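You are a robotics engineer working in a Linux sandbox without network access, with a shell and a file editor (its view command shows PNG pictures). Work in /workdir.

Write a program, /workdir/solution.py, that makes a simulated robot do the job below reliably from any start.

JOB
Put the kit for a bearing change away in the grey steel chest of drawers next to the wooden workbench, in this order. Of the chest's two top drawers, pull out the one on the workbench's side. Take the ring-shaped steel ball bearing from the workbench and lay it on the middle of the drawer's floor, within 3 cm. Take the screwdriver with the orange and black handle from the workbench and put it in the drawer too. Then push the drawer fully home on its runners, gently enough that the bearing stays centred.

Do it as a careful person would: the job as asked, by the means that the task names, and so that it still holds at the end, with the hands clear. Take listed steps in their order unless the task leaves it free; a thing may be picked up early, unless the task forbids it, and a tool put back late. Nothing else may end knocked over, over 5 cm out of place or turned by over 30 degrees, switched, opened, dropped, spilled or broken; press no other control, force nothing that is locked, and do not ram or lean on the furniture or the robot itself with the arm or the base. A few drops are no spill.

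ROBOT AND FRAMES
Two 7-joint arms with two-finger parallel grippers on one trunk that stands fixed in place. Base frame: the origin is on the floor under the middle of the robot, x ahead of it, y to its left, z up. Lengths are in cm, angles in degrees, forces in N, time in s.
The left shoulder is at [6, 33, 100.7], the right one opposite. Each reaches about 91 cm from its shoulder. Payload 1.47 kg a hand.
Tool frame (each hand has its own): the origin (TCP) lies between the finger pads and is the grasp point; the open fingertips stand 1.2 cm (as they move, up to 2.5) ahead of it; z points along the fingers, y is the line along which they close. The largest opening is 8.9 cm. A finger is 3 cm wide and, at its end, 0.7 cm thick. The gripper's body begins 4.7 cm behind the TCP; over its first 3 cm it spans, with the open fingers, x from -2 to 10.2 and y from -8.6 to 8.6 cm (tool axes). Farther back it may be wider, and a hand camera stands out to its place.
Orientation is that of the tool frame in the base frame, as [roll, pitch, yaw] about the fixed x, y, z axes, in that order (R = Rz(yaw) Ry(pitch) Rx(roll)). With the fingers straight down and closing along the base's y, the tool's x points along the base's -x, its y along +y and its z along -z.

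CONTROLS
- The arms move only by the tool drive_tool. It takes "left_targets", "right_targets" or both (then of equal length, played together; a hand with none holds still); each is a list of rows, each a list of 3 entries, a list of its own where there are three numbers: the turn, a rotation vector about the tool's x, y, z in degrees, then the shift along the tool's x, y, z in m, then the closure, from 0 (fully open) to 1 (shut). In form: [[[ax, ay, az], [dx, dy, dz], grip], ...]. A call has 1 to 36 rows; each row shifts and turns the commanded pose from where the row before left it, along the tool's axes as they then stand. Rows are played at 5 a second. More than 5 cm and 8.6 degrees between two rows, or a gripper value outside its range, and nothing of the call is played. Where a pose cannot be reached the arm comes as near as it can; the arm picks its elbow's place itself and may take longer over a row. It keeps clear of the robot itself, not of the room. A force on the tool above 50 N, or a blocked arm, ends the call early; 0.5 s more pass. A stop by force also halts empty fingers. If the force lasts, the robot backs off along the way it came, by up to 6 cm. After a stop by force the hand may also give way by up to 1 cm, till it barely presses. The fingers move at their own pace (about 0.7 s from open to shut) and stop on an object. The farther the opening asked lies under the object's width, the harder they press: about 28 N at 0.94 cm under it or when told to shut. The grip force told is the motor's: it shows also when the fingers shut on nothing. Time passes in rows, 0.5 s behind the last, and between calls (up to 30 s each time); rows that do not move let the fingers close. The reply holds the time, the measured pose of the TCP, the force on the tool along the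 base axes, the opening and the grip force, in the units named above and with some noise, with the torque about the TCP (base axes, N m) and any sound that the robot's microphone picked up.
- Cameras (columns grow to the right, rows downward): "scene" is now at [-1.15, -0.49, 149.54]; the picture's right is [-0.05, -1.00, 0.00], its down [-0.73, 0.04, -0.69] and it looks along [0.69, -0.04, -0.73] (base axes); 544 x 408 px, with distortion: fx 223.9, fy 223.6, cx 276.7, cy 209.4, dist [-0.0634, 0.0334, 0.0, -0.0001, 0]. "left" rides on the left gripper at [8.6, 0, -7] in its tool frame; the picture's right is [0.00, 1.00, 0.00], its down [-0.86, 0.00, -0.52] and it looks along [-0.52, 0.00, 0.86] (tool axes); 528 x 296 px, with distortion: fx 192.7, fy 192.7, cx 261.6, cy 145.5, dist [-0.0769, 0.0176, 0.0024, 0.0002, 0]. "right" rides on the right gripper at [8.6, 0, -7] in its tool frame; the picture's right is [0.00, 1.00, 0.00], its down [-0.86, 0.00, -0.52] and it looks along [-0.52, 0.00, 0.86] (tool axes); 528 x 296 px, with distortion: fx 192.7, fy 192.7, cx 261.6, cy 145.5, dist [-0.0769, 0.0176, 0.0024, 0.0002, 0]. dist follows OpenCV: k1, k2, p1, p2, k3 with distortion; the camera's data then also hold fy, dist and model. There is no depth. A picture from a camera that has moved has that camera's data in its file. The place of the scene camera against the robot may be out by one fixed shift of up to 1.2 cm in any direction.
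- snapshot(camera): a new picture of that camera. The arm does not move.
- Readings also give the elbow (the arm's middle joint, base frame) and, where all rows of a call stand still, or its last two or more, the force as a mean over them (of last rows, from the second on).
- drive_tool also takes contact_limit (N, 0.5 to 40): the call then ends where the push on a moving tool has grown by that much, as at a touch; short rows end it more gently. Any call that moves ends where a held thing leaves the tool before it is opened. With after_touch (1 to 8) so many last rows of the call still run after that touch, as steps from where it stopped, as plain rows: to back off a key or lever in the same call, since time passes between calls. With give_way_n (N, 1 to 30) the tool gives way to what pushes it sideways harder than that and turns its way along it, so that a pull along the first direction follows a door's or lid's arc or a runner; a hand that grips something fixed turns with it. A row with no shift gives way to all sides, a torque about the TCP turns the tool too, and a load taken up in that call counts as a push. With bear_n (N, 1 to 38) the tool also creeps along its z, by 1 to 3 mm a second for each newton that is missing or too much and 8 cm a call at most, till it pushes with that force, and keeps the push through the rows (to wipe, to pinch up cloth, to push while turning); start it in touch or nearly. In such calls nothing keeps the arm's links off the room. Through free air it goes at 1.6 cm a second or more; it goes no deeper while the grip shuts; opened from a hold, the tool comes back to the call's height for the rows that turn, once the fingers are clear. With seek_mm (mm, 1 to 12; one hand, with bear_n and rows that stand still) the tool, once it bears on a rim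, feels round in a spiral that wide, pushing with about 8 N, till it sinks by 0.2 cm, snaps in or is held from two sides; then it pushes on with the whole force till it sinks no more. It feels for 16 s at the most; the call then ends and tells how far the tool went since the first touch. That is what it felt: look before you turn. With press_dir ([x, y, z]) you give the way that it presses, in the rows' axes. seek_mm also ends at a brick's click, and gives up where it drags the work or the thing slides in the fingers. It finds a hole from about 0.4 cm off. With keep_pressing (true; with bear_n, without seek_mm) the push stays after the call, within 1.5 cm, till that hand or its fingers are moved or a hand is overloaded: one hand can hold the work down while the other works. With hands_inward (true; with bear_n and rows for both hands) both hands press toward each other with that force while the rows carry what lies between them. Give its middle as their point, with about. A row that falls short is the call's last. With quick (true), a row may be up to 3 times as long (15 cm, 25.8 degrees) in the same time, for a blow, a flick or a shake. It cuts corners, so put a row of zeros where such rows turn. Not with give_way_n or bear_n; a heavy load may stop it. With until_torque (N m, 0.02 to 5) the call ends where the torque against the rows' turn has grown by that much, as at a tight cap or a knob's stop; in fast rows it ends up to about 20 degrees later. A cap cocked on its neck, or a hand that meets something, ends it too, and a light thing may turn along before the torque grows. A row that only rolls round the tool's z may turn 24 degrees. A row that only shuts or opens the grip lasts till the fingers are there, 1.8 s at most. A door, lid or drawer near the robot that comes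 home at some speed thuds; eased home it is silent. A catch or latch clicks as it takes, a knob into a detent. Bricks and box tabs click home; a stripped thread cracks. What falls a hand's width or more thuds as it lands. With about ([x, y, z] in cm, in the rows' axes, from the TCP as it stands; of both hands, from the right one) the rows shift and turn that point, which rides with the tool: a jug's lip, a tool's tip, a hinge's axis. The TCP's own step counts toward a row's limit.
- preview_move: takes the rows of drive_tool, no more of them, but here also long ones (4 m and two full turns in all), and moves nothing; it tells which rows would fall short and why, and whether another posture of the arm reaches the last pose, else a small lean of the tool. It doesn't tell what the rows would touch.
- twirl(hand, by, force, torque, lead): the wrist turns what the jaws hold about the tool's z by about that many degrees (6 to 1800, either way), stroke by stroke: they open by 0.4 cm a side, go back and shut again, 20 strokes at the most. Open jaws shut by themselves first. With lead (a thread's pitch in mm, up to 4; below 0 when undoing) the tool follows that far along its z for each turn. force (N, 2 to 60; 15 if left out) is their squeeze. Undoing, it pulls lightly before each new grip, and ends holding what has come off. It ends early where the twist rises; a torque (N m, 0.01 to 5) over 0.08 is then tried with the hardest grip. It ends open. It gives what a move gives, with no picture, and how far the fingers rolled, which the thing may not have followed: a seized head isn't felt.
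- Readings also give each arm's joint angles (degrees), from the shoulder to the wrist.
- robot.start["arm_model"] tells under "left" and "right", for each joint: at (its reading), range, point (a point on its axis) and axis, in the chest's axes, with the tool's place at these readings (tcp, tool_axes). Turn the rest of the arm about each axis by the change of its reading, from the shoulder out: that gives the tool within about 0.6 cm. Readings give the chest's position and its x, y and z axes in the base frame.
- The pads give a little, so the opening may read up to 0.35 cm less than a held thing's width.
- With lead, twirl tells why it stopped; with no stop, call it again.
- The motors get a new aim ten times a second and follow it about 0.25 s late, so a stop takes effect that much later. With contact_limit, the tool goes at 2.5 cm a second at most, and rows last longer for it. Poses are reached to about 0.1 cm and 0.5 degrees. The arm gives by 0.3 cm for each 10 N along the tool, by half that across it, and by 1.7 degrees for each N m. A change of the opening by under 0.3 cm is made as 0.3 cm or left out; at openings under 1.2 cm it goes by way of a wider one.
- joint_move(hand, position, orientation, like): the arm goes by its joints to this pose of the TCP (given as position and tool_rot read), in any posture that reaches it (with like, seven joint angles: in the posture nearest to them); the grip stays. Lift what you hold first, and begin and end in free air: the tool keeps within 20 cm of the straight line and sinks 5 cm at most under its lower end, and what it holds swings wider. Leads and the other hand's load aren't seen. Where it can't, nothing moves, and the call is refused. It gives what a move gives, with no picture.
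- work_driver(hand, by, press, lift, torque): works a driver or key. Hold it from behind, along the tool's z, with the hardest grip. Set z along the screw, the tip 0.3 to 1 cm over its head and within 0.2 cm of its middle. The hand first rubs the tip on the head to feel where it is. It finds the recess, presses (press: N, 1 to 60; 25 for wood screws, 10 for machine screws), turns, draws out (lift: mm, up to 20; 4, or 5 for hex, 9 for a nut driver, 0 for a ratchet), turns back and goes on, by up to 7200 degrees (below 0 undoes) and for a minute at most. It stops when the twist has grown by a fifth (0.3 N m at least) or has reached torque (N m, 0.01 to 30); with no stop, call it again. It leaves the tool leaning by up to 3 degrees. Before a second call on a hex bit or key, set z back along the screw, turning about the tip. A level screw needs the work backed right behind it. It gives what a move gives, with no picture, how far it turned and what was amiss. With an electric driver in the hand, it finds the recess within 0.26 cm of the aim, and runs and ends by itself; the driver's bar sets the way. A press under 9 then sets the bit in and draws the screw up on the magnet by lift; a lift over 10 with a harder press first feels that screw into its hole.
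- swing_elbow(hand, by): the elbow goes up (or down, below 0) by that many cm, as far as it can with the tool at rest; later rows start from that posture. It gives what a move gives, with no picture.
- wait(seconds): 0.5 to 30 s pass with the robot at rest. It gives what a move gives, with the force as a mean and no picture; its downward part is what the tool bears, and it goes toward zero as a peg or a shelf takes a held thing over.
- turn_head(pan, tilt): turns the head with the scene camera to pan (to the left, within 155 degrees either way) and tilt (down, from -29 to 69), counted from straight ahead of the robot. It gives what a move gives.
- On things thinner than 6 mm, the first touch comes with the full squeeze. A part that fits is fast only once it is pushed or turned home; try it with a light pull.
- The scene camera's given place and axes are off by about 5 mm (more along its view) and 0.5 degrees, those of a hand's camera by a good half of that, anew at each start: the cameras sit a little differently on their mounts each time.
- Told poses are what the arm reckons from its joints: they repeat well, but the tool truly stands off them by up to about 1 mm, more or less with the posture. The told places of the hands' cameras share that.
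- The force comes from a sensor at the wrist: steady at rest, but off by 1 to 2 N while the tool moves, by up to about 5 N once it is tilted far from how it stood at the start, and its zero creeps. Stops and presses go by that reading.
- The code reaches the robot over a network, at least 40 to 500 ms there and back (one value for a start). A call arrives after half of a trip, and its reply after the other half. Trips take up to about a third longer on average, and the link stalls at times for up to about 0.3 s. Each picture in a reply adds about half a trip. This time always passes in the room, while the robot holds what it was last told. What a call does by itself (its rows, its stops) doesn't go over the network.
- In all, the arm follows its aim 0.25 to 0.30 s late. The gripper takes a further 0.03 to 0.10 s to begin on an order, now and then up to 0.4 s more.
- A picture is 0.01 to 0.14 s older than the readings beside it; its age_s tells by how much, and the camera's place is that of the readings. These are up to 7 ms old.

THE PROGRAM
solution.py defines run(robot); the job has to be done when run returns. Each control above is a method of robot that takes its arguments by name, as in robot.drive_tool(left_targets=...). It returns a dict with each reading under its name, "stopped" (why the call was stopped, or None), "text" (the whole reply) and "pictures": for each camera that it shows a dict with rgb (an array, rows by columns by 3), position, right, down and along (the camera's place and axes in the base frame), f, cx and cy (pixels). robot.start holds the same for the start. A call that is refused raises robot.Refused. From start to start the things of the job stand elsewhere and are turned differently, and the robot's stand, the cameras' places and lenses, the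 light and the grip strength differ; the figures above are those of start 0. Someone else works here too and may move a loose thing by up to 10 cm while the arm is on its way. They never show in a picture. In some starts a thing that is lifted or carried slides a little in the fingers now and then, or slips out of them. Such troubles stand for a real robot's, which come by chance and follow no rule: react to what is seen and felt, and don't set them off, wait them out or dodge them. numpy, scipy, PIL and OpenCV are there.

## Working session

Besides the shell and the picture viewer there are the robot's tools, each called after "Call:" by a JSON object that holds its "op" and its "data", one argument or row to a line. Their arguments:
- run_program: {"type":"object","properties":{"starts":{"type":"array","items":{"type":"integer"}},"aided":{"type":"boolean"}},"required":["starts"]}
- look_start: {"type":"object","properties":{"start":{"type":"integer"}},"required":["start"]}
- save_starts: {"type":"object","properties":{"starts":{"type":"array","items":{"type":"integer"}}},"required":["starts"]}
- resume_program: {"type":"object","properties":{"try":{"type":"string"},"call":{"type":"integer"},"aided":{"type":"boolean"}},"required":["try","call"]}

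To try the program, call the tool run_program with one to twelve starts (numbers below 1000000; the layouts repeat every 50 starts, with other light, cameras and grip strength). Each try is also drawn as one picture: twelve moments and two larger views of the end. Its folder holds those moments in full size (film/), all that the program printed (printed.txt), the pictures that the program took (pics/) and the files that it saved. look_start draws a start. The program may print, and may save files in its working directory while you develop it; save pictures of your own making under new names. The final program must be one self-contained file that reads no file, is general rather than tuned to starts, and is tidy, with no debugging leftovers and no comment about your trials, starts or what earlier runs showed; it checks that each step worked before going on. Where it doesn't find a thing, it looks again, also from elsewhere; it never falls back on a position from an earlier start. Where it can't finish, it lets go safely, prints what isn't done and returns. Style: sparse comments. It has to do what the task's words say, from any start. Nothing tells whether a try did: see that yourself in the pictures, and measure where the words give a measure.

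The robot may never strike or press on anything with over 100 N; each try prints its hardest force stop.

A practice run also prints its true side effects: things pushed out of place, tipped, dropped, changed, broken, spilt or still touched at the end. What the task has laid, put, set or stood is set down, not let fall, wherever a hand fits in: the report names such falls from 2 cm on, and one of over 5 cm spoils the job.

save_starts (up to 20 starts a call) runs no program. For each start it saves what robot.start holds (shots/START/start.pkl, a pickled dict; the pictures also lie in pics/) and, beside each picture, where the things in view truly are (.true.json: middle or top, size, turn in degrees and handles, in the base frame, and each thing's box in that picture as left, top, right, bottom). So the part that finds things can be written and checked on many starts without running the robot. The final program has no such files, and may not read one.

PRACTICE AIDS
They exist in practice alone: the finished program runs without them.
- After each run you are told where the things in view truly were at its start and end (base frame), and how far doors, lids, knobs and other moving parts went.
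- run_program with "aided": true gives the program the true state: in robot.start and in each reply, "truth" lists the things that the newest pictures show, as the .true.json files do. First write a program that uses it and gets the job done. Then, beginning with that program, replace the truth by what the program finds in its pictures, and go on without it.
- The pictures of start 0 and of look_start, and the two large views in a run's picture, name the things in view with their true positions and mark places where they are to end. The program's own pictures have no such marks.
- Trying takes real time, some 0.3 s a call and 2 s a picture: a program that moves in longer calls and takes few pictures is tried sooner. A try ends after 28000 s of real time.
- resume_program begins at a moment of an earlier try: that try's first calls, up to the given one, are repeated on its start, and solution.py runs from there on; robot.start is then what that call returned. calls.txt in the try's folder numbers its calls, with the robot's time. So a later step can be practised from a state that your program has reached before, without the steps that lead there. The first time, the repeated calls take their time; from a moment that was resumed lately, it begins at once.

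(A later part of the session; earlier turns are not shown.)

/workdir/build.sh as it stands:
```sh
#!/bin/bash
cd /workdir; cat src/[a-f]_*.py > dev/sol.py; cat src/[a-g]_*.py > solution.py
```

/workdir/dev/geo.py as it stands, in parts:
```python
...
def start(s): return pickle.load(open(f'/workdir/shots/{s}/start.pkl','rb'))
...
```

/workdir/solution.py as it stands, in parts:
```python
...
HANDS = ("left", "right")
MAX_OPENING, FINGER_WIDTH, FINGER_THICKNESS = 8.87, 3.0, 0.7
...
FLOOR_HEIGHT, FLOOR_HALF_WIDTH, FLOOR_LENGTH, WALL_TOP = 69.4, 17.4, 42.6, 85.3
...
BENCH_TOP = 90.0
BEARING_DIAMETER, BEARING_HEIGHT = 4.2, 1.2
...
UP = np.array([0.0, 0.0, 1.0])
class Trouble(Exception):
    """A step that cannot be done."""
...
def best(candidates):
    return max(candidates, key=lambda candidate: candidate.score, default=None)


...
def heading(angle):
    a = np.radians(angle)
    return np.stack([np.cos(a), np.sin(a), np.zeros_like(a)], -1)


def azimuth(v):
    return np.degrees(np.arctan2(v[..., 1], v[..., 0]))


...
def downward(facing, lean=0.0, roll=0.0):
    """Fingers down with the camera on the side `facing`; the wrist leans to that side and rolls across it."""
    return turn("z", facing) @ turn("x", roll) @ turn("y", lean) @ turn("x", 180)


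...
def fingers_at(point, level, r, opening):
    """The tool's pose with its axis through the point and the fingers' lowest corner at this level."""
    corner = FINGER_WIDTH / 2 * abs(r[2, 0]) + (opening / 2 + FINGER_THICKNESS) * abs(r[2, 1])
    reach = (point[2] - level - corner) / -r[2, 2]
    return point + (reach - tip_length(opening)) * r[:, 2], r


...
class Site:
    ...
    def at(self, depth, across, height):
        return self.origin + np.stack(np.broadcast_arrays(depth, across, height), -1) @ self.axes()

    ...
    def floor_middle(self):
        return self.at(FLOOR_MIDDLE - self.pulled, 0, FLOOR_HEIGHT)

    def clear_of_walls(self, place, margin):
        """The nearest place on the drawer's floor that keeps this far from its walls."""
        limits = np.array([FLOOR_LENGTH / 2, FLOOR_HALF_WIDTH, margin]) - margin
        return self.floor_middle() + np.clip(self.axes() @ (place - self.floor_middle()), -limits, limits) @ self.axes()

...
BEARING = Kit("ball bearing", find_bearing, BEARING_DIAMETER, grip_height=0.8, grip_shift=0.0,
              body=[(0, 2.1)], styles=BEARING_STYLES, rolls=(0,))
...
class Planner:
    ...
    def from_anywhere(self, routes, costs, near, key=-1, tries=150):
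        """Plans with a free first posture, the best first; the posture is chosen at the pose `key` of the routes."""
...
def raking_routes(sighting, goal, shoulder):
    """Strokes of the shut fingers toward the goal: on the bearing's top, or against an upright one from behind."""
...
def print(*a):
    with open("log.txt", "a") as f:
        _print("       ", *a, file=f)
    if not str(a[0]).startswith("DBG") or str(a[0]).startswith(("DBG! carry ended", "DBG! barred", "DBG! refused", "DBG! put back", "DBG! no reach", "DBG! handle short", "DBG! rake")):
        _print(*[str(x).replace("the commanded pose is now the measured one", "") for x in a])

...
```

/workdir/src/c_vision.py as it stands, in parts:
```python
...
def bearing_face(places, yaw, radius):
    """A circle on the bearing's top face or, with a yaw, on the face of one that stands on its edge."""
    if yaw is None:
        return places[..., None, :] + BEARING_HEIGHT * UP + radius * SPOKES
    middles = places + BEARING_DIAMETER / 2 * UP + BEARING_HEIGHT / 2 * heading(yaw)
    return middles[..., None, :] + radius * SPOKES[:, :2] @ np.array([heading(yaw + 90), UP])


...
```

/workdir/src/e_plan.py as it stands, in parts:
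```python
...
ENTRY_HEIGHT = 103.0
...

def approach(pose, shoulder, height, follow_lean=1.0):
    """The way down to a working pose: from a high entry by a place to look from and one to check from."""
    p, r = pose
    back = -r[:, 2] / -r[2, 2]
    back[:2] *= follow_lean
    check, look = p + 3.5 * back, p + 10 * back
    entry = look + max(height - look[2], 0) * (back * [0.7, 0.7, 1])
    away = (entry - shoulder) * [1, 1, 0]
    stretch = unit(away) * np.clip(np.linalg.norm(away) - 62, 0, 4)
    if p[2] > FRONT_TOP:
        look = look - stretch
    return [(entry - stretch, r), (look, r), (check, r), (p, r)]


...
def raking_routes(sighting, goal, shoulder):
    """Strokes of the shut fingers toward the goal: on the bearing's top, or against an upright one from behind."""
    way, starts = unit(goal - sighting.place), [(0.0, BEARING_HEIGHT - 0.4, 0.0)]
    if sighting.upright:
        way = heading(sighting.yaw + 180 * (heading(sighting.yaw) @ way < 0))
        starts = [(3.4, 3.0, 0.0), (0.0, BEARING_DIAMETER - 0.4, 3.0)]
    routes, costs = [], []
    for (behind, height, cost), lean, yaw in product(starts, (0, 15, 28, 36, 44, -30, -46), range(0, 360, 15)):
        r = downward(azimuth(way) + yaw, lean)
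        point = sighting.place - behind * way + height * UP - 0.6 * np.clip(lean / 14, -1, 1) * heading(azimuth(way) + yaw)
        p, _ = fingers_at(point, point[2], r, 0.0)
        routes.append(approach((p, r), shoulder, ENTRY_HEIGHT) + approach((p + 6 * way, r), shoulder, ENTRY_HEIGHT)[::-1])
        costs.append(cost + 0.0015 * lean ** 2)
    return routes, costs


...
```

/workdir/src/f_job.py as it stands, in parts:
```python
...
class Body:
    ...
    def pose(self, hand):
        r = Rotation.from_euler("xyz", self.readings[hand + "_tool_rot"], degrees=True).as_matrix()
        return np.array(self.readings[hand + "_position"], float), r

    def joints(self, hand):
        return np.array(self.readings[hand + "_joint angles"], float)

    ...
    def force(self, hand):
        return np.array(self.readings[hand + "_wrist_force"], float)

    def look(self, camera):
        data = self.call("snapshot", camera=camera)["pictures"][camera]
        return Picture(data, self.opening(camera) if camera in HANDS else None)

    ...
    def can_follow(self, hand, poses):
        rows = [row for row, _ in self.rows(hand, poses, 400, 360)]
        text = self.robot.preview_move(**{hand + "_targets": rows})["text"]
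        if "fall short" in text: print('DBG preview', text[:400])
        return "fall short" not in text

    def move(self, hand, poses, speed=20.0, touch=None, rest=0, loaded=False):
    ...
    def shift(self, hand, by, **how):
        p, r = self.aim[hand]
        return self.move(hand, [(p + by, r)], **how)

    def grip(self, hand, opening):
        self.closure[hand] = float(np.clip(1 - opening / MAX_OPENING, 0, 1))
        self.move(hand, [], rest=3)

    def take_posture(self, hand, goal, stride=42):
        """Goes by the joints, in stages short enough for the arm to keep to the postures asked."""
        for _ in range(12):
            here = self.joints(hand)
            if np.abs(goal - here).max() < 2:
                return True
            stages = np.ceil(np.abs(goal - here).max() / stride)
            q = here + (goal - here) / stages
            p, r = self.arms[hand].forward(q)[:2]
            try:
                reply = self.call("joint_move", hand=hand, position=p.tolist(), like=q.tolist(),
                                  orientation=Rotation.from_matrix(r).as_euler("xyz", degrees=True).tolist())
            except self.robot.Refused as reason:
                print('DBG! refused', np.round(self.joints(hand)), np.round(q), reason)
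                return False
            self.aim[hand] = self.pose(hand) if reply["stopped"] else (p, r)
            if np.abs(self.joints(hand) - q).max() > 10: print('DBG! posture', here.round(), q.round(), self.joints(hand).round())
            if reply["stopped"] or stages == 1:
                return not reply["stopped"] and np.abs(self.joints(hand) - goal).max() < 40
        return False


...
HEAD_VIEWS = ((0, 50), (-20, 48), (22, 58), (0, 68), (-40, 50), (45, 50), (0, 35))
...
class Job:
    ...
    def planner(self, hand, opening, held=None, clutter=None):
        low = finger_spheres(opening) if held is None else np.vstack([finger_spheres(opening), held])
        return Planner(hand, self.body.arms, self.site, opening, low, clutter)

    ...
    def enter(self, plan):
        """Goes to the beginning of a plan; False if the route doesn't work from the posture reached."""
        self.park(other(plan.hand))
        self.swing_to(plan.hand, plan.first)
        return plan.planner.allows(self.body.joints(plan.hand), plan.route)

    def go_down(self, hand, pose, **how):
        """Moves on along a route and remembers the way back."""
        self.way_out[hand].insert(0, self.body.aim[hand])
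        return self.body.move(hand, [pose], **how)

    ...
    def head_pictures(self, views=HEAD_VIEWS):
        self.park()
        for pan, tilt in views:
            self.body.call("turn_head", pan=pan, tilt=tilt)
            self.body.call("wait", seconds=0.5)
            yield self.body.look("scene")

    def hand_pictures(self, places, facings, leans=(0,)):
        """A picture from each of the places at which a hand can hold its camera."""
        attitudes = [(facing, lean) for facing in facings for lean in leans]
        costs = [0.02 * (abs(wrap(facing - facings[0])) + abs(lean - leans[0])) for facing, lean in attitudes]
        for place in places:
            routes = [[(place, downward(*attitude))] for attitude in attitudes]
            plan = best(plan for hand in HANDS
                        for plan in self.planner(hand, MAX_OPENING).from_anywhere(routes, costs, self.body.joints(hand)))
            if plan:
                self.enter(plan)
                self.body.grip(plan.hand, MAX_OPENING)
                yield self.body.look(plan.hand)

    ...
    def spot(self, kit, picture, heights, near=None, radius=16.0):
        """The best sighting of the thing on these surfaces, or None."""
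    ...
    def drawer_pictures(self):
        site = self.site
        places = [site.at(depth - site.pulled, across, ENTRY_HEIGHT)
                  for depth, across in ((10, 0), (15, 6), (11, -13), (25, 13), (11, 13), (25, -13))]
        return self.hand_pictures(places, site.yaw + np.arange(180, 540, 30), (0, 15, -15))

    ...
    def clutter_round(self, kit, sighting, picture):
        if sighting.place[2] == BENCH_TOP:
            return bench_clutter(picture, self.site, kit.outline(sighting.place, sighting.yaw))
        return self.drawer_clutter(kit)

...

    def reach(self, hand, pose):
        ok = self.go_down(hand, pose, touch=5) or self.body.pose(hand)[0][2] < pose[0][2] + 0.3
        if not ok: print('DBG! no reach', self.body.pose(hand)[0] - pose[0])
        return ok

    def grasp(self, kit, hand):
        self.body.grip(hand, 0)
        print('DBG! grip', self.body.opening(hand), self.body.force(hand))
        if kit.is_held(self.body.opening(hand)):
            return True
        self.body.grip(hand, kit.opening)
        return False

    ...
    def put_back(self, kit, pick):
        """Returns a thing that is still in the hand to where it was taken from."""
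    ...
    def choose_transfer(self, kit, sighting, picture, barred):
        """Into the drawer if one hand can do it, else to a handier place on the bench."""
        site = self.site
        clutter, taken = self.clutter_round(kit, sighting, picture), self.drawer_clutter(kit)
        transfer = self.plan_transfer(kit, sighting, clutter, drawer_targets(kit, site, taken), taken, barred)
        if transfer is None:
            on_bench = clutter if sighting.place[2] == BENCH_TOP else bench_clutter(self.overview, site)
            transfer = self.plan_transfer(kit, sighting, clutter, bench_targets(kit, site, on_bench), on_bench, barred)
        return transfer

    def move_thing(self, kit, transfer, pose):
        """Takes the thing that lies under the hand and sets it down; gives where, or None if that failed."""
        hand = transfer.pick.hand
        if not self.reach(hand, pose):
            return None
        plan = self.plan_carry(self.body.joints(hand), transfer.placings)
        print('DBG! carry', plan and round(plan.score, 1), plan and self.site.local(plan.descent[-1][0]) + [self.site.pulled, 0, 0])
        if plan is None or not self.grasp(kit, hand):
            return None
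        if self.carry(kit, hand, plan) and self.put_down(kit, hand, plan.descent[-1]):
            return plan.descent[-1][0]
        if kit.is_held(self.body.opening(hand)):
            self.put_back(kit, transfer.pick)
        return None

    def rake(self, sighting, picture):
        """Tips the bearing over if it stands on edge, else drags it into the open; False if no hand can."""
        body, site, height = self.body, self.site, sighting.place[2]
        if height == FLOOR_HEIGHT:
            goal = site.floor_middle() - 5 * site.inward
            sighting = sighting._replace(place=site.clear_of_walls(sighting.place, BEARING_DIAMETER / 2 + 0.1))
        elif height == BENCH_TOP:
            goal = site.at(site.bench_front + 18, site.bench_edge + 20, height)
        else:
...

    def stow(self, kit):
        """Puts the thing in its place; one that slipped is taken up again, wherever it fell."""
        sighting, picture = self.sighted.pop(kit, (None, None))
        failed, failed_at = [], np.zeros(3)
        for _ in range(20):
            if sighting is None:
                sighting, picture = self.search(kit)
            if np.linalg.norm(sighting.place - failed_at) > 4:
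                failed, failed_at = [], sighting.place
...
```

Call:
{"op": "run_program", "data": {
  "starts": [37,38],
  "aided": true
}}

```text
start 37: the program ran to its end; ended at 582 s after 346 calls; force stops 0; side effects: none; picture: runs/027_start37/film.png
truly, at the start (base frame, cm): spares chest pull wheel drawer middle [69.9, 20.0, 75.2], slid to 0.0 (shut 0.0, open 33.7); ball bearing middle [45.2, -20.9, 90.6], turned 75.0 degrees; cross screwdriver middle [57.6, -32.8, 91.5], turned 150.0 degrees
truly, at the end (base frame, cm): spares chest pull wheel drawer middle [69.9, 20.0, 75.2], slid to 0.0 (shut 0.0, open 33.7); ball bearing middle [78.3, 19.8, 70.0], turned -137.0 degrees
truly, parts that move: spares chest pull wheel drawer slides from 0 (shut) to 337 (open) mm: 0 at the start, 0 to 316.7 on the way, 0 at the end; spares chest relay drawer slides from 0 (shut) to 337 (open) mm: 0 at the start, 0 to 0 on the way, 0 at the end; spares chest coding foil reel drawer slides from 0 (shut) to 337 (open) mm: 0 at the start, 0 to 0 on the way, 0 at the end; spares chest seal jaw drawer slides from 0 (shut) to 337 (open) mm: 0 at the start, 0 to 0 on the way, 0 at the end
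DBG! barred right (33, 10, 1) -2.3324220782624856
DROP from [ 4. 15. 87.] to [23.3  0.3 70. ] {'yaw': 71.0, 'tilt': 0}
DROP from [  4. -15.  87.] to [  3.6 -14.6  70. ] {'yaw': 60.0, 'tilt': 0}
DBG! rake Sighting(place=array([27.74, 34.16, 69.4 ]), yaw=0.0, score=0.9134727120399475, upright=False) ('left', -4.380903489932653, 48)
DBG! rake sees Sighting(place=array([26.88, 34.77, 69.4 ]), yaw=0.0, score=1.0131393623352052, upright=False) [-0.85  0.61  0.  ]
DBG! rake at [ 0.14 -0.2   0.41] [-1.2 -0.1  8.8]
DBG! rake Sighting(place=array([32.2 , 31.13, 69.4 ]), yaw=-155.2082856068896, score=0.35079196095466614, upright=True) ('left', -2.1474402654410008, 68)
DBG! rake sees Sighting(place=array([31.05, 30.64, 69.4 ]), yaw=0.0, score=0.9554235887527466, upright=False) [0. 0. 0.]
DBG! rake at [ 0.04  0.01 -0.15] [0.1 0.  0.2]
DROP from [23. 15. 87.] to [27.3 13.1 70. ] {'yaw': -137.0, 'tilt': 0}
DBG! carry ended stopped in row 1 (left hand): the held thing left the tool;  [45.8  21.53 75.69] 0.0
Done: the bearing and the screwdriver are in the drawer, and it is shut.

start 38: the program ran to its end; ended at 645 s after 384 calls; force stops 0; side effects: none; picture: runs/027_start38/film.png
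truly, at the start (base frame, cm): spares chest pull wheel drawer middle [69.9, 25.0, 75.2], slid to 0.0 (shut 0.0, open 33.7); ball bearing middle [43.0, -9.9, 90.6], turned -67.0 degrees; cross screwdriver middle [61.4, -16.1, 91.5], turned 179.0 degrees
truly, at the end (base frame, cm): spares chest pull wheel drawer middle [69.9, 25.0, 75.2], slid to -0.0 (shut 0.0, open 33.7); ball bearing middle [78.1, 25.0, 70.0], turned 51.0 degrees; cross screwdriver middle [70.4, 17.2, 70.9], turned 179.0 degrees
truly, parts that move: spares chest pull wheel drawer slides from 0 (shut) to 337 (open) mm: 0 at the start, 0 to 310.6 on the way, -0 at the end; spares chest relay drawer slides from 0 (shut) to 337 (open) mm: 0 at the start, 0 to 0 on the way, 0 at the end; spares chest coding foil reel drawer slides from 0 (shut) to 337 (open) mm: 0 at the start, 0 to 0 on the way, 0 at the end; spares chest seal jaw drawer slides from 0 (shut) to 337 (open) mm: 0 at the start, 0 to 0 on the way, 0 at the end
DROP from [ 4. 15. 87.] to [ 4.4 14.7 70. ] {'yaw': -75.0, 'tilt': 0}
DBG! rake Sighting(place=array([28.19, 10.32, 69.4 ]), yaw=0.0, score=1.0473968982696533, upright=False) ('left', -4.299617877833945, 48)
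DBG! rake sees Sighting(place=array([28.38, 10.48, 69.4 ]), yaw=0.0, score=1.0836519551277162, upright=False) [0.19 0.15 0.  ]
DBG! rake at [0.1  0.09 0.41] [-2.3  1.1  7.1]
DROP from [  4. -15.  87.] to [  4.2 -14.7  70. ] {'yaw': -6.0, 'tilt': 0}
DBG! rake Sighting(place=array([28.06, 39.33, 69.4 ]), yaw=0.0, score=0.9086250066757202, upright=False) ('left', -4.33647035549297, 48)
DBG! rake Sighting(place=array([28.04, 39.34, 69.4 ]), yaw=0.0, score=0.9324422478675842, upright=False) ('left', -4.397381262474051, 48)
DBG! rake sees Sighting(place=array([28.35, 39.37, 69.4 ]), yaw=0.0, score=0.9857379150390625, upright=False) [0.31 0.03 0.  ]
DBG! rake at [ 0.22 -0.15  0.4 ] [-1.2  0.3 11.9]
DBG! rake Sighting(place=array([33.08, 34.58, 69.4 ]), yaw=-157.5913506629179, score=0.5207450985908508, upright=True) ('left', -1.3222130200438122, 45)
DBG! rake sees Sighting(place=array([32.32, 35.24, 69.4 ]), yaw=0.0, score=1.0893771600723268, upright=False) [0. 0. 0.]
DBG! rake at [ 0.   -0.01 -0.24] [-0.5  0.5  0.9]
DROP from [23. 15. 87.] to [28.1 15.1 70. ] {'yaw': 37.0, 'tilt': 180}
DBG! rake Sighting(place=array([51.59,  9.89, 69.4 ]), yaw=0.0, score=0.4779020845890045, upright=False) ('right', -4.1588545712580025, 49)
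DBG! rake sees Sighting(place=array([52.01,  9.61, 69.4 ]), yaw=0.0, score=0.4207838475704193, upright=False) [ 0.42 -0.27  0.  ]
DBG! rake at [-0.15  0.13  0.41] [-1.3 -2.6  2.6]
Done: the bearing and the screwdriver are in the drawer, and it is shut.
```

```bash
cd /workdir && python3 - <<'E'
s=open('src/f_job.py').read()
old=s[s.index("    def rake(self, sighting, picture):"):s.index("    def stow(self, kit):")]
new='''    def plan_rake(self, sighting, picture):
        site, height = self.site, sighting.place[2]
        if height == FLOOR_HEIGHT:
            goal = site.floor_middle() - 5 * site.inward
        elif height == BENCH_TOP:
            goal = site.at(site.bench_front + 18, site.bench_edge + 20, height)
        else:
            return None
        clutter = self.clutter_round(BEARING, sighting, picture)
        return best(plan for hand in HANDS for plan in self.planner(hand, 0.0, clutter=clutter).from_anywhere(
            *raking_routes(sighting, goal, self.body.arms[hand].shoulder), self.body.joints(hand), key=3, tries=300))

    def rake(self, sighting, picture):
        """Tips the bearing over if it stands on edge, else drags it into the open.

        Gives a new sighting and its picture if, from close by, it turns out to lie flat after all.
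        """
        body, height = self.body, sighting.place[2]
        if height == FLOOR_HEIGHT:
            sighting = sighting._replace(place=self.site.clear_of_walls(sighting.place, BEARING_DIAMETER / 2 + 0.1))
        plan = self.plan_rake(sighting, picture)
        print('DBG! rake', sighting, plan and (plan.hand, plan.score, plan.tag))
        if plan is None:
            raise Trouble(f"the {BEARING.name} lies out of reach")
        hand = plan.hand
        if not (self.enter(plan) and self.go_down(hand, plan.route[1], speed=12)):
            return None, None
        body.grip(hand, 0)
        picture = body.look(hand)
        seen = self.spot(BEARING, picture, [height], sighting.place, 3.0)
        print('DBG! rake sees', seen)
        if seen and sighting.upright and not seen.upright:
            return seen, picture
        error = seen.place - sighting.place if seen and seen.upright == sighting.upright else np.zeros(3)
        check, start, end, *way_out = [(p + error, r) for p, r in plan.route[2:]]
        if self.go_down(hand, check, touch=8):
            self.go_down(hand, start, speed=1.5, touch=3)
            body.shift(hand, -0.2 * UP, loaded=True)
            print('DBG! rake at', body.pose(hand)[0] - start[0], body.force(hand))
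            if body.shift(hand, end[0] - start[0], touch=15, loaded=True):
                self.way_out[hand] = way_out
        return None, None

'''
s=s.replace(old,new)
old=s[s.index("            if transfer is None:\n                if not (kit is BEARING and self.rake"):s.index("            hand = transfer.pick.hand\n            failed.append")]
new='''            if transfer is None and kit is BEARING:
                sighting, picture = self.rake(sighting, picture)
                continue
            if transfer is None:
                raise Trouble(f"the {kit.name} lies out of reach")
'''
s=s.replace(old,new)
s=s.replace('''            self.put_back(kit, transfer.pick)
        return None
''','''            self.put_back(kit, transfer.pick)
        else:
            print(f"The {kit.name} slipped out of the fingers; looking for it.")
        return None
''')
# debug temporaries out of the real code
s=s.replace('''        text = self.robot.preview_move(**{hand + "_targets": rows})["text"]
        if "fall short" in text: print('DBG preview', text[:400])
        return "fall short" not in text
''','''        print('DBG preview', self.robot.preview_move(**{hand + "_targets": rows})["text"][:400])
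        return "fall short" not in self.robot.preview_move(**{hand + "_targets": rows})["text"]
''')
s=s.replace("except self.robot.Refused as reason:\n                print('DBG! refused', np.round(self.joints(hand)), np.round(q), reason)","except self.robot.Refused:\n                print('DBG! refused', np.round(self.joints(hand)), np.round(q))")
old=s[s.index("    def reach(self, hand, pose):"):s.index("    def grasp(self, kit, hand):")]
new='''    def reach(self, hand, pose):
        return self.go_down(hand, pose, touch=5) or self.body.pose(hand)[0][2] < pose[0][2] + 0.3

'''
s=s.replace(old,new)
open('src/f_job.py','w').write(s)
E
cat > build_final.sh <<'E'
#!/bin/bash
cd /workdir; cat src/[a-f]_*.py | grep -v DBG > solution.py
E
chmod +x build_final.sh; ./build.sh; ./build_final.sh; python3 -m py_compile solution.py; python3 -m pyflakes solution.py 2>&1 | head; wc solution.py; awk 'length>120' solution.py | wc -l; awk 'length>120 {print FNR": "length}' solution.py | tr '\n' ' '; python3 - <<'E'
import ast,re
src=open('/workdir/solution.py').read(); t=ast.parse(src)
names=[]
for n in ast.walk(t):
    if isinstance(n,(ast.FunctionDef,ast.ClassDef)): names.append(n.name)
    if isinstance(n,ast.Name) and isinstance(n.ctx,ast.Store): names.append(n.id)
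    if isinstance(n,ast.Attribute) and isinstance(n.ctx,ast.Store): names.append(n.attr)
    if isinstance(n,ast.alias): names.append(n.asname or n.name)
    if isinstance(n,ast.arg): names.append(n.arg)
print([n for n in set(names) if len(re.findall(r'\b'+re.escape(n)+r'\b',src))<2])
for f in ast.walk(t):
    if isinstance(f,ast.FunctionDef):
        st={n.id for n in ast.walk(f) if isinstance(n,ast.Name) and isinstance(n.ctx,ast.Store)}|{a.arg for a in f.args.args}
        ld={n.id for n in ast.walk(f) if isinstance(n,ast.Name) and isinstance(n.ctx,ast.Load)}
        if st-ld-{'_','self'}: print(f.name,st-ld-{'_','self'})
E
```

```text
python3.13: No module named pyflakes
 1550  9318 77519 solution.py
8
410: 123 857: 123 859: 122 1060: 121 1080: 121 1114: 124 1265: 121 1345: 123 ['run']
```

```bash
cd /workdir && awk 'length>120 {print FNR": "$0}' solution.py; echo; grep -n '#' solution.py | grep -v -- '# --' | cut -c1-170; echo; grep -n "print(\|open(\|truth\|import " solution.py
```

```text
410:     face = np.array([bearing_face(sighting.place, sighting.yaw if sighting.upright else None, r) for r in (0.4, 1.1, 1.6)])
857:         point = sighting.place - behind * way + height * UP - 0.6 * np.clip(lean / 14, -1, 1) * heading(azimuth(way) + yaw)
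859:         routes.append(approach((p, r), shoulder, ENTRY_HEIGHT) + approach((p + 6 * way, r), shoulder, ENTRY_HEIGHT)[::-1])
1060:                         for plan in self.planner(hand, MAX_OPENING).from_anywhere(routes, costs, self.body.joints(hand)))
1080:         places = [site.at(depth, across, ENTRY_HEIGHT) for depth, across in ((-13, -8), (-16, 0), (-11, -16), (-19, -8))]
1114:         for picture in chain(self.head_pictures(HEAD_VIEWS[:2]), self.drawer_pictures(), self.head_pictures(HEAD_VIEWS[2:]),
1265:         routes = [approach(kit.grasp(sighting.place, yaw, style, roll), shoulder, ENTRY_HEIGHT) for yaw, roll in choices]
1345:             route = approach(kit.grasp(seen.place, seen.yaw, transfer.style, roll), body.arms[hand].shoulder, ENTRY_HEIGHT)

16:# The robot
22:# The chest. Depths count from the face of the shut drawers.
31:# The workbench and the kit
110:# Spheres round the links of the right arm: (link, place in its frame, radius)
344:# `place` lies on the surface, under the ring or the handle. An upright ring stands on its edge, facing `yaw`.
376:    if yaw is None:  # from close above, the polished hub mirrors the dark gripper
422:    # Seen at a slant the two look alike, so it takes a clear lead for the bearing to count as upright.
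463:    # In glare the orange pales to the colour of the wood, but is then the lighter of the two.
593:            [(10, far, CHEST_TOP), (CHEST_DEPTH, 0, CHEST_TOP + 9)],  # what stands on the chest
599:            [(CHEST_DEPTH, -200, 0), (200, 200, 300)]], float)  # the wall
635:# What stays the same between taking a thing and putting it down; `shift` is toward the fingers' lower corner.
666:# Leaning back, the camera would look straight down on the polished faces. The last grips fit in beside a wall.
681:Plan = namedtuple("Plan", "score hand planner route first last tag")  # first, last: the postures at the route's ends
708:        # Fingers and held things may touch the surface under them.
1031:                body.take_posture(hand, PARKED, stride=12)  # the elbow too, so that it is out of the other arm's way
1084:                # Until the bar has been felt, err on the side on which the fingers have more room.
1136:        shut.pulled = 0.0  # the drawer travels with the hand, so it is no obstacle
1205:            # Some reach is kept in hand, so that the bar can be taken again for closing.
1344:                seen = seen._replace(yaw=seen.yaw + 180)  # too little of the shaft shows from so near

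5:from collections import namedtuple
6:from copy import copy
7:from itertools import chain, product
9:import cv2
10:import numpy as np
11:from scipy import ndimage
12:from scipy.optimize import minimize
13:from scipy.spatial import cKDTree
14:from scipy.spatial.transform import Rotation
1432:            print(f"The {kit.name} slipped out of the fingers; looking for it.")
1487:                print(f"The {kit.name} slipped into its place and cannot be taken up again.")
1547:            print(f"Stopped: {reason}. Not done: {'; '.join(name for name, _ in steps[k:])}.")
1550:    print("Done: the bearing and the screwdriver are in the drawer, and it is shut.")
```

```bash
cd /workdir && python3 - <<'E'
def sub(f,pairs):
    s=open(f).read()
    for a,b in pairs:
        assert s.count(a)==1,(f,a)
        s=s.replace(a,b)
    open(f,'w').write(s)
sub('src/c_vision.py',[("""    face = np.array([bearing_face(sighting.place, sighting.yaw if sighting.upright else None, r) for r in (0.4, 1.1, 1.6)])
""","""    yaw = sighting.yaw if sighting.upright else None
    face = np.array([bearing_face(sighting.place, yaw, r) for r in (0.4, 1.1, 1.6)])
""")])
sub('src/e_plan.py',[("""        r = downward(azimuth(way) + yaw, lean)
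        point = sighting.place - behind * way + height * UP - 0.6 * np.clip(lean / 14, -1, 1) * heading(azimuth(way) + yaw)
        p, _ = fingers_at(point, point[2], r, 0.0)
        routes.append(approach((p, r), shoulder, ENTRY_HEIGHT) + approach((p + 6 * way, r), shoulder, ENTRY_HEIGHT)[::-1])
""","""        facing = azimuth(way) + yaw
        point = sighting.place - behind * way + height * UP - 0.6 * np.clip(lean / 14, -1, 1) * heading(facing)
        p, r = fingers_at(point, point[2], downward(facing, lean), 0.0)
        routes.append(approach((p, r), shoulder) + approach((p + 6 * way, r), shoulder)[::-1])
"""),("def approach(pose, shoulder, height, follow_lean=1.0):","def approach(pose, shoulder, height=ENTRY_HEIGHT, follow_lean=1.0):")])
sub('src/f_job.py',[("""            plan = best(plan for hand in HANDS
                        for plan in self.planner(hand, MAX_OPENING).from_anywhere(routes, costs, self.body.joints(hand)))
""","""            plan = best(plan for hand in HANDS for plan in self.planner(hand, MAX_OPENING)
                        .from_anywhere(routes, costs, self.body.joints(hand)))
"""),("""        places = [site.at(depth, across, ENTRY_HEIGHT) for depth, across in ((-13, -8), (-16, 0), (-11, -16), (-19, -8))]
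""","""        places = [site.at(depth, across, ENTRY_HEIGHT)
                  for depth, across in ((-13, -8), (-16, 0), (-11, -16), (-19, -8))]
"""),("""        for picture in chain(self.head_pictures(HEAD_VIEWS[:2]), self.drawer_pictures(), self.head_pictures(HEAD_VIEWS[2:]),
""","""        for picture in chain(self.head_pictures(HEAD_VIEWS[:2]), self.drawer_pictures(),
                             self.head_pictures(HEAD_VIEWS[2:]),
"""),("style, roll), shoulder, ENTRY_HEIGHT) for yaw","style, roll), shoulder) for yaw"),("body.arms[hand].shoulder, ENTRY_HEIGHT)","body.arms[hand].shoulder)")])
E
./build.sh; ./build_final.sh; python3 -m py_compile solution.py; awk 'length>120' solution.py | wc -l; grep -c DBG solution.py; md5sum solution.py; cp solution.py dev/final_v1.py; cat dev/score.py
```

```text
0
0
2c508888f28378c60c7be9b39da6bac6  solution.py
import sys,glob,re,os
# summary of the debug logs of a run
for d in sorted(glob.glob(f'/workdir/runs/{sys.argv[1]}_start*'),key=lambda d:int(d.split('start')[-1])):
    print('==',os.path.basename(d))
    for l in open(d+'/log.txt'):
        if re.search(r'DBG! (bar |plan|carry ended|set|barred|refused|put back|no reach|handle short|travel)|out of reach|heard|Stopped|DBG! look .* None',l):
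            print('  ',l.strip().replace('the commanded pose is now the measured one','')[:int(sys.argv[2]) if len(sys.argv)>2 else 150])
```

Call:
{"op": "run_program", "data": {
  "starts": [139,141,142,143,144,146,147,148,149,131,178,134]
}}

```text
start 139: the program ran to its end; ended at 271 s after 128 calls; force stops 0; side effects: none; picture: runs/028_start139/film.png
truly, at the start (base frame, cm): spares chest pull wheel drawer middle [69.9, 25.0, 75.2], slid to 0.0 (shut 0.0, open 33.7); ball bearing middle [43.2, -8.6, 90.6], turned -172.0 degrees; cross screwdriver middle [53.1, -21.0, 91.5], turned -71.0 degrees; pull wheel middle [74.0, 36.0, 91.4], turned -90.0 degrees
truly, at the end (base frame, cm): spares chest pull wheel drawer middle [69.9, 25.0, 75.2], slid to -0.0 (shut 0.0, open 33.7); ball bearing middle [78.5, 24.7, 70.0], turned -154.0 degrees; cross screwdriver middle [73.9, 16.9, 70.9], turned 0.0 degrees; adjustable spanner middle [48.2, -50.0, 90.8], turned -5.0 degrees
truly, parts that move: spares chest pull wheel drawer slides from 0 (shut) to 337 (open) mm: 0 at the start, 0 to 315.4 on the way, -0 at the end; spares chest relay drawer slides from 0 (shut) to 337 (open) mm: 0 at the start, 0 to 0 on the way, 0 at the end; spares chest coding foil reel drawer slides from 0 (shut) to 337 (open) mm: 0 at the start, 0 to 0 on the way, 0 at the end
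Done: the bearing and the screwdriver are in the drawer, and it is shut.

start 141: the program ran to its end; ended at 250 s after 130 calls; force stops 0; side effects: none; picture: runs/028_start141/film.png
truly, at the start (base frame, cm): spares chest pull wheel drawer middle [64.9, 20.0, 75.2], slid to 0.0 (shut 0.0, open 33.7); ball bearing middle [50.0, -14.1, 90.6], turned 41.0 degrees; cross screwdriver middle [71.1, -32.5, 91.5], turned 16.0 degrees; pull wheel middle [69.0, 31.0, 91.4], turned -90.0 degrees
truly, at the end (base frame, cm): spares chest pull wheel drawer middle [64.9, 20.0, 75.2], slid to -0.0 (shut 0.0, open 33.7); ball bearing middle [73.6, 20.1, 70.0], turned 41.0 degrees; cross screwdriver middle [64.5, 12.3, 70.9], turned 0.0 degrees
truly, parts that move: spares chest pull wheel drawer slides from 0 (shut) to 337 (open) mm: 0 at the start, 0 to 263.2 on the way, -0 at the end; spares chest relay drawer slides from 0 (shut) to 337 (open) mm: 0 at the start, 0 to 0 on the way, 0 at the end; spares chest coding foil reel drawer slides from 0 (shut) to 337 (open) mm: 0 at the start, 0 to 0 on the way, 0 at the end; spares chest seal jaw drawer slides from 0 (shut) to 337 (open) mm: 0 at the start, 0 to 0 on the way, 0 at the end
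Done: the bearing and the screwdriver are in the drawer, and it is shut.

start 142: the program ran to its end; ended at 211 s after 113 calls; force stops 0; side effects: none; picture: runs/028_start142/film.png
truly, at the start (base frame, cm): spares chest pull wheel drawer middle [64.9, 25.0, 75.2], slid to 0.0 (shut 0.0, open 33.7); ball bearing middle [56.9, -21.6, 90.6], turned 2.0 degrees; cross screwdriver middle [32.7, -26.2, 91.5], turned 73.0 degrees; pull wheel middle [69.0, 36.0, 91.4], turned -90.0 degrees
truly, at the end (base frame, cm): spares chest pull wheel drawer middle [64.9, 25.0, 75.2], slid to 0.0 (shut 0.0, open 33.7); ball bearing middle [73.3, 24.7, 70.0], turned 46.0 degrees; cross screwdriver middle [64.7, 16.8, 70.9], turned -1.0 degrees
truly, parts that move: spares chest pull wheel drawer slides from 0 (shut) to 337 (open) mm: 0 at the start, 0 to 262.6 on the way, 0 at the end; spares chest relay drawer slides from 0 (shut) to 337 (open) mm: 0 at the start, 0 to 0 on the way, 0 at the end; spares chest coding foil reel drawer slides from 0 (shut) to 337 (open) mm: 0 at the start, 0 to 0 on the way, 0 at the end; spares chest seal jaw drawer slides from 0 (shut) to 337 (open) mm: 0 at the start, 0 to 0 on the way, 0 at the end
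Done: the bearing and the screwdriver are in the drawer, and it is shut.

start 143: the program ran to its end; ended at 193 s after 110 calls; force stops 0; side effects: none; picture: runs/028_start143/film.png
truly, at the start (base frame, cm): spares chest pull wheel drawer middle [64.9, 30.0, 75.2], slid to 0.0 (shut 0.0, open 33.7); ball bearing middle [57.1, -21.0, 90.6], turned 97.0 degrees; cross screwdriver middle [41.1, -30.3, 91.5], turned 39.0 degrees; pull wheel middle [69.0, 41.0, 91.4], turned -90.0 degrees; pull wheel middle [69.0, 50.0, 91.4], turned -90.0 degrees
truly, at the end (base frame, cm): spares chest pull wheel drawer middle [64.9, 30.0, 75.2], slid to 0.0 (shut 0.0, open 33.7); ball bearing middle [73.3, 29.8, 70.0], turned 157.0 degrees; cross screwdriver middle [64.4, 22.1, 70.9], turned 1.0 degrees; hex key middle [50.0, -60.0, 90.2], turned -70.0 degrees
truly, parts that move: spares chest pull wheel drawer slides from 0 (shut) to 337 (open) mm: 0 at the start, 0 to 263.6 on the way, 0 at the end; spares chest relay drawer slides from 0 (shut) to 337 (open) mm: 0 at the start, 0 to 0 on the way, 0 at the end; spares chest coding foil reel drawer slides from 0 (shut) to 337 (open) mm: 0 at the start, 0 to 0 on the way, 0 at the end; spares chest seal jaw drawer slides from 0 (shut) to 337 (open) mm: 0 at the start, 0 to 0 on the way, 0 at the end
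Done: the bearing and the screwdriver are in the drawer, and it is shut.

start 144: the program ran to its end; ended at 292 s after 140 calls; force stops 0; side effects: none; picture: runs/028_start144/film.png
truly, at the start (base frame, cm): spares chest pull wheel drawer middle [74.9, 25.0, 75.2], slid to 0.0 (shut 0.0, open 33.7); ball bearing middle [47.5, -15.6, 90.6], turned 108.0 degrees; cross screwdriver middle [61.7, -30.0, 91.5], turned 68.0 degrees
truly, at the end (base frame, cm): spares chest pull wheel drawer middle [74.9, 25.0, 75.2], slid to 0.0 (shut 0.0, open 33.7); ball bearing middle [83.4, 25.5, 70.0], turned 111.0 degrees; cross screwdriver middle [78.5, 17.5, 70.9], turned 0.0 degrees
truly, parts that move: spares chest pull wheel drawer slides from 0 (shut) to 337 (open) mm: 0 at the start, 0 to 313.3 on the way, 0 at the end; spares chest relay drawer slides from 0 (shut) to 337 (open) mm: 0 at the start, 0 to 0 on the way, 0 at the end; spares chest coding foil reel drawer slides from 0 (shut) to 337 (open) mm: 0 at the start, 0 to 0 on the way, 0 at the end
Done: the bearing and the screwdriver are in the drawer, and it is shut.

start 146: the program ran to its end; ended at 206 s after 117 calls; force stops 0; side effects: none; picture: runs/028_start146/film.png
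truly, at the start (base frame, cm): spares chest pull wheel drawer middle [74.9, 25.0, 75.2], slid to 0.0 (shut 0.0, open 33.7); ball bearing middle [66.3, -26.0, 90.6], turned 166.0 degrees; cross screwdriver middle [52.5, -17.4, 91.5], turned 118.0 degrees
truly, at the end (base frame, cm): spares chest pull wheel drawer middle [74.9, 25.0, 75.2], slid to -0.0 (shut 0.0, open 33.7); ball bearing middle [83.3, 24.5, 70.0], turned -178.0 degrees; cross screwdriver middle [75.8, 16.4, 70.9], turned -179.0 degrees
truly, parts that move: spares chest pull wheel drawer slides from 0 (shut) to 337 (open) mm: 0 at the start, 0 to 319.1 on the way, -0 at the end; spares chest relay drawer slides from 0 (shut) to 337 (open) mm: 0 at the start, 0 to 0 on the way, 0 at the end; spares chest coding foil reel drawer slides from 0 (shut) to 337 (open) mm: 0 at the start, 0 to 0 on the way, 0 at the end
Done: the bearing and the screwdriver are in the drawer, and it is shut.

start 147: the program ran to its end; ended at 312 s after 156 calls; force stops 0; side effects: none; picture: runs/028_start147/film.png
truly, at the start (base frame, cm): spares chest pull wheel drawer middle [74.9, 25.0, 75.2], slid to 0.0 (shut 0.0, open 33.7); ball bearing middle [60.8, -22.2, 90.6], turned 56.0 degrees; cross screwdriver middle [61.7, -33.7, 91.5], turned 177.0 degrees
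truly, at the end (base frame, cm): spares chest pull wheel drawer middle [74.9, 25.0, 75.2], slid to -0.0 (shut 0.0, open 33.7); ball bearing middle [83.2, 25.2, 70.0], turned 101.0 degrees; cross screwdriver middle [75.3, 17.4, 70.2], turned 179.0 degrees
truly, parts that move: spares chest pull wheel drawer slides from 0 (shut) to 337 (open) mm: 0 at the start, 0 to 313.6 on the way, -0 at the end; spares chest relay drawer slides from 0 (shut) to 337 (open) mm: 0 at the start, 0 to 0 on the way, 0 at the end; spares chest coding foil reel drawer slides from 0 (shut) to 337 (open) mm: 0 at the start, 0 to 0 on the way, 0 at the end; spares chest seal jaw drawer slides from 0 (shut) to 337 (open) mm: 0 at the start, 0 to 0 on the way, 0 at the end
The ball bearing slipped out of the fingers; looking for it.
The screwdriver slipped out of the fingers; looking for it.
Done: the bearing and the screwdriver are in the drawer, and it is shut.

start 148: the program ran to its end; ended at 356 s after 174 calls; force stops 0; side effects: none; picture: runs/028_start148/film.png
truly, at the start (base frame, cm): spares chest pull wheel drawer middle [69.9, 25.0, 75.2], slid to 0.0 (shut 0.0, open 33.7); ball bearing middle [66.7, -27.1, 90.6], turned 69.0 degrees; cross screwdriver middle [46.9, -36.1, 91.5], turned -147.0 degrees
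truly, at the end (base frame, cm): spares chest pull wheel drawer middle [69.9, 25.0, 75.2], slid to -0.0 (shut 0.0, open 33.7); ball bearing middle [78.6, 25.0, 70.0], turned 107.0 degrees; cross screwdriver middle [70.2, 17.2, 70.9], turned 179.0 degrees
truly, parts that move: spares chest pull wheel drawer slides from 0 (shut) to 337 (open) mm: 0 at the start, 0 to 314.5 on the way, -0 at the end; spares chest relay drawer slides from 0 (shut) to 337 (open) mm: 0 at the start, 0 to 0 on the way, 0 at the end; spares chest coding foil reel drawer slides from 0 (shut) to 337 (open) mm: 0 at the start, 0 to 0 on the way, 0 at the end
The ball bearing slipped out of the fingers; looking for it.
The ball bearing slipped out of the fingers; looking for it.
Done: the bearing and the screwdriver are in the drawer, and it is shut.

start 149: the program ran to its end; ended at 247 s after 128 calls; force stops 0; side effects: none; picture: runs/028_start149/film.png
truly, at the start (base frame, cm): spares chest pull wheel drawer middle [74.9, 25.0, 75.2], slid to 0.0 (shut 0.0, open 33.7); ball bearing middle [56.7, -7.6, 90.6], turned 83.0 degrees; cross screwdriver middle [60.4, -30.9, 91.5], turned -107.0 degrees
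truly, at the end (base frame, cm): spares chest pull wheel drawer middle [74.9, 25.0, 75.2], slid to -0.0 (shut 0.0, open 33.7); ball bearing middle [82.4, 24.5, 70.0], turned 84.0 degrees; cross screwdriver middle [78.2, 17.2, 70.9], turned 1.0 degrees
truly, parts that move: spares chest pull wheel drawer slides from 0 (shut) to 337 (open) mm: 0 at the start, 0 to 305.6 on the way, -0 at the end; spares chest relay drawer slides from 0 (shut) to 337 (open) mm: 0 at the start, 0 to 0 on the way, 0 at the end; spares chest coding foil reel drawer slides from 0 (shut) to 337 (open) mm: 0 at the start, 0 to 0 on the way, 0 at the end
Done: the bearing and the screwdriver are in the drawer, and it is shut.

start 131: the program ran to its end; ended at 270 s after 144 calls; force stops 0; side effects: none; picture: runs/028_start131/film.png
truly, at the start (base frame, cm): spares chest pull wheel drawer middle [64.9, 30.0, 75.2], slid to 0.0 (shut 0.0, open 33.7); ball bearing middle [50.6, -15.7, 90.6], turned 65.0 degrees; cross screwdriver middle [34.6, -21.1, 91.5], turned 141.0 degrees; pull wheel middle [69.0, 41.0, 91.4], turned -90.0 degrees
truly, at the end (base frame, cm): spares chest pull wheel drawer middle [64.9, 30.0, 75.2], slid to -0.0 (shut 0.0, open 33.7); ball bearing middle [73.0, 30.0, 70.0], turned 71.0 degrees; cross screwdriver middle [63.7, 23.3, 70.9], turned -30.0 degrees; adjustable spanner middle [38.9, -45.0, 90.8], turned -5.0 degrees; hex key middle [50.0, -60.0, 90.2], turned -70.0 degrees
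truly, parts that move: spares chest pull wheel drawer slides from 0 (shut) to 337 (open) mm: 0 at the start, 0 to 261.5 on the way, -0 at the end; spares chest relay drawer slides from 0 (shut) to 337 (open) mm: 0 at the start, 0 to 0 on the way, 0 at the end; spares chest coding foil reel drawer slides from 0 (shut) to 337 (open) mm: 0 at the start, 0 to 0 on the way, 0 at the end; spares chest seal jaw drawer slides from 0 (shut) to 337 (open) mm: 0 at the start, 0 to 0 on the way, 0 at the end
The screwdriver slipped out of the fingers; looking for it.
Done: the bearing and the screwdriver are in the drawer, and it is shut.

start 178: the program ran to its end; ended at 204 s after 116 calls; force stops 0; side effects: none; picture: runs/028_start178/film.png
truly, at the start (base frame, cm): spares chest pull wheel drawer middle [64.9, 25.0, 75.2], slid to 0.0 (shut 0.0, open 33.7); ball bearing middle [30.4, -12.5, 90.6], turned 96.0 degrees; cross screwdriver middle [63.3, -43.0, 91.5], turned 50.0 degrees
truly, at the end (base frame, cm): spares chest pull wheel drawer middle [64.9, 25.0, 75.2], slid to 0.0 (shut 0.0, open 33.7); ball bearing middle [73.3, 24.9, 70.0], turned 97.0 degrees; cross screwdriver middle [64.7, 17.0, 70.9], turned 0.0 degrees; adjustable spanner middle [42.4, -50.0, 90.8], turned -5.0 degrees
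truly, parts that move: spares chest pull wheel drawer slides from 0 (shut) to 337 (open) mm: 0 at the start, 0 to 262.6 on the way, 0 at the end; spares chest relay drawer slides from 0 (shut) to 337 (open) mm: 0 at the start, 0 to 0 on the way, 0 at the end; spares chest coding foil reel drawer slides from 0 (shut) to 337 (open) mm: 0 at the start, 0 to 0 on the way, 0 at the end; spares chest seal jaw drawer slides from 0 (shut) to 337 (open) mm: 0 at the start, 0 to 0 on the way, 0 at the end
Done: the bearing and the screwdriver are in the drawer, and it is shut.

start 134: the program ran to its end; ended at 291 s after 134 calls; force stops 0; side effects: none; picture: runs/028_start134/film.png
truly, at the start (base frame, cm): spares chest pull wheel drawer middle [64.9, 20.0, 75.2], slid to 0.0 (shut 0.0, open 33.7); ball bearing middle [36.7, -26.8, 90.6], turned 123.0 degrees; cross screwdriver middle [71.0, -23.2, 91.5], turned 12.0 degrees; pull wheel middle [69.0, 31.0, 91.4], turned -90.0 degrees
truly, at the end (base frame, cm): spares chest pull wheel drawer middle [64.9, 20.0, 75.2], slid to 0.0 (shut 0.0, open 33.7); ball bearing middle [73.1, 19.6, 70.0], turned 113.0 degrees; cross screwdriver middle [64.3, 12.3, 70.9], turned 2.0 degrees
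truly, parts that move: spares chest pull wheel drawer slides from 0 (shut) to 337 (open) mm: 0 at the start, 0 to 263.3 on the way, 0 at the end; spares chest relay drawer slides from 0 (shut) to 337 (open) mm: 0 at the start, 0 to 0 on the way, 0 at the end; spares chest coding foil reel drawer slides from 0 (shut) to 337 (open) mm: 0 at the start, 0 to 0 on the way, 0 at the end; spares chest seal jaw drawer slides from 0 (shut) to 337 (open) mm: 0 at the start, 0 to 0 on the way, 0 at the end
The ball bearing slipped out of the fingers; looking for it.
Done: the bearing and the screwdriver are in the drawer, and it is shut.
```

View /workdir/runs/028_start147/film.png

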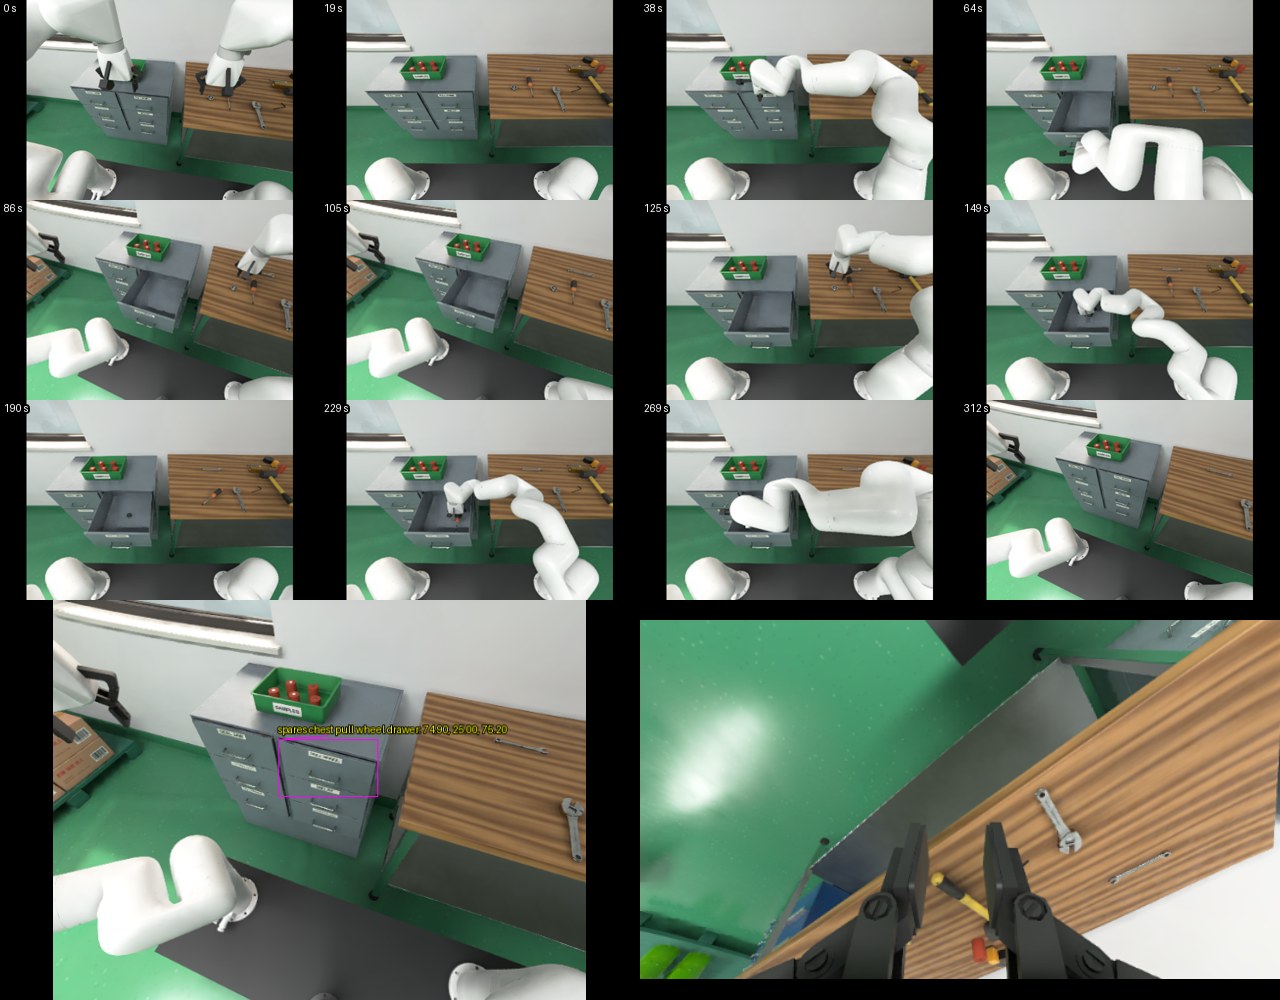

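```bash
cd /workdir && ls runs/028_start147; head -c 900 runs/028_start147/calls.txt; echo; for d in runs/028_*; do echo $d $(grep -c . $d/calls.txt) $(grep -o -i "thud\|blocked\|left the tool\|refused\|out of reach" $d/calls.txt | sort | uniq -c); done
```

```text
calls.txt
film
film.png
pics
printed.txt
solution.py
1 2.4 s joint_move
2 3.7 s joint_move
3 5.0 s joint_move
4 6.2 s joint_move
5 8.6 s joint_move
6 11.3 s joint_move
7 13.4 s joint_move
8 14.7 s joint_move
9 15.9 s joint_move
10 17.4 s turn_head
11 18.7 s wait
12 19.0 s snapshot
13 22.4 s joint_move
14 24.8 s joint_move
15 26.2 s drive_tool
16 26.5 s snapshot
17 29.5 s joint_move
18 31.9 s joint_move
19 34.5 s joint_move
20 36.4 s joint_move
21 38.2 s joint_move
22 41.0 s drive_tool
23 41.3 s preview_move
24 42.9 s drive_tool
25 44.7 s drive_tool
26 47.4 s drive_tool
27 49.3 s drive_tool
28 52.8 s drive_tool
29 54.7 s drive_tool
30 56.6 s drive_tool
31 58.5 s drive_tool
32 60.3 s drive_tool
33 61.4 s drive_tool
34 63.5 s drive_tool
35 66.5 s drive_tool
36 69.1 s joint_move
37 70.8 s joint_move
38 73.4 s joint_move
39 75.9 s joint_move
40 77.5 s turn_head
41 78.8 s wait
42 79.1 s snapshot
43 83.9 s joint_move
44 85.8 s joint_move
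45 88.5 
runs/028_start131 144
runs/028_start134 134
runs/028_start139 128
runs/028_start141 130
runs/028_start142 113
runs/028_start143 110
runs/028_start144 140
runs/028_start146 117
runs/028_start147 156
runs/028_start148 174
runs/028_start149 128
runs/028_start178 116
```

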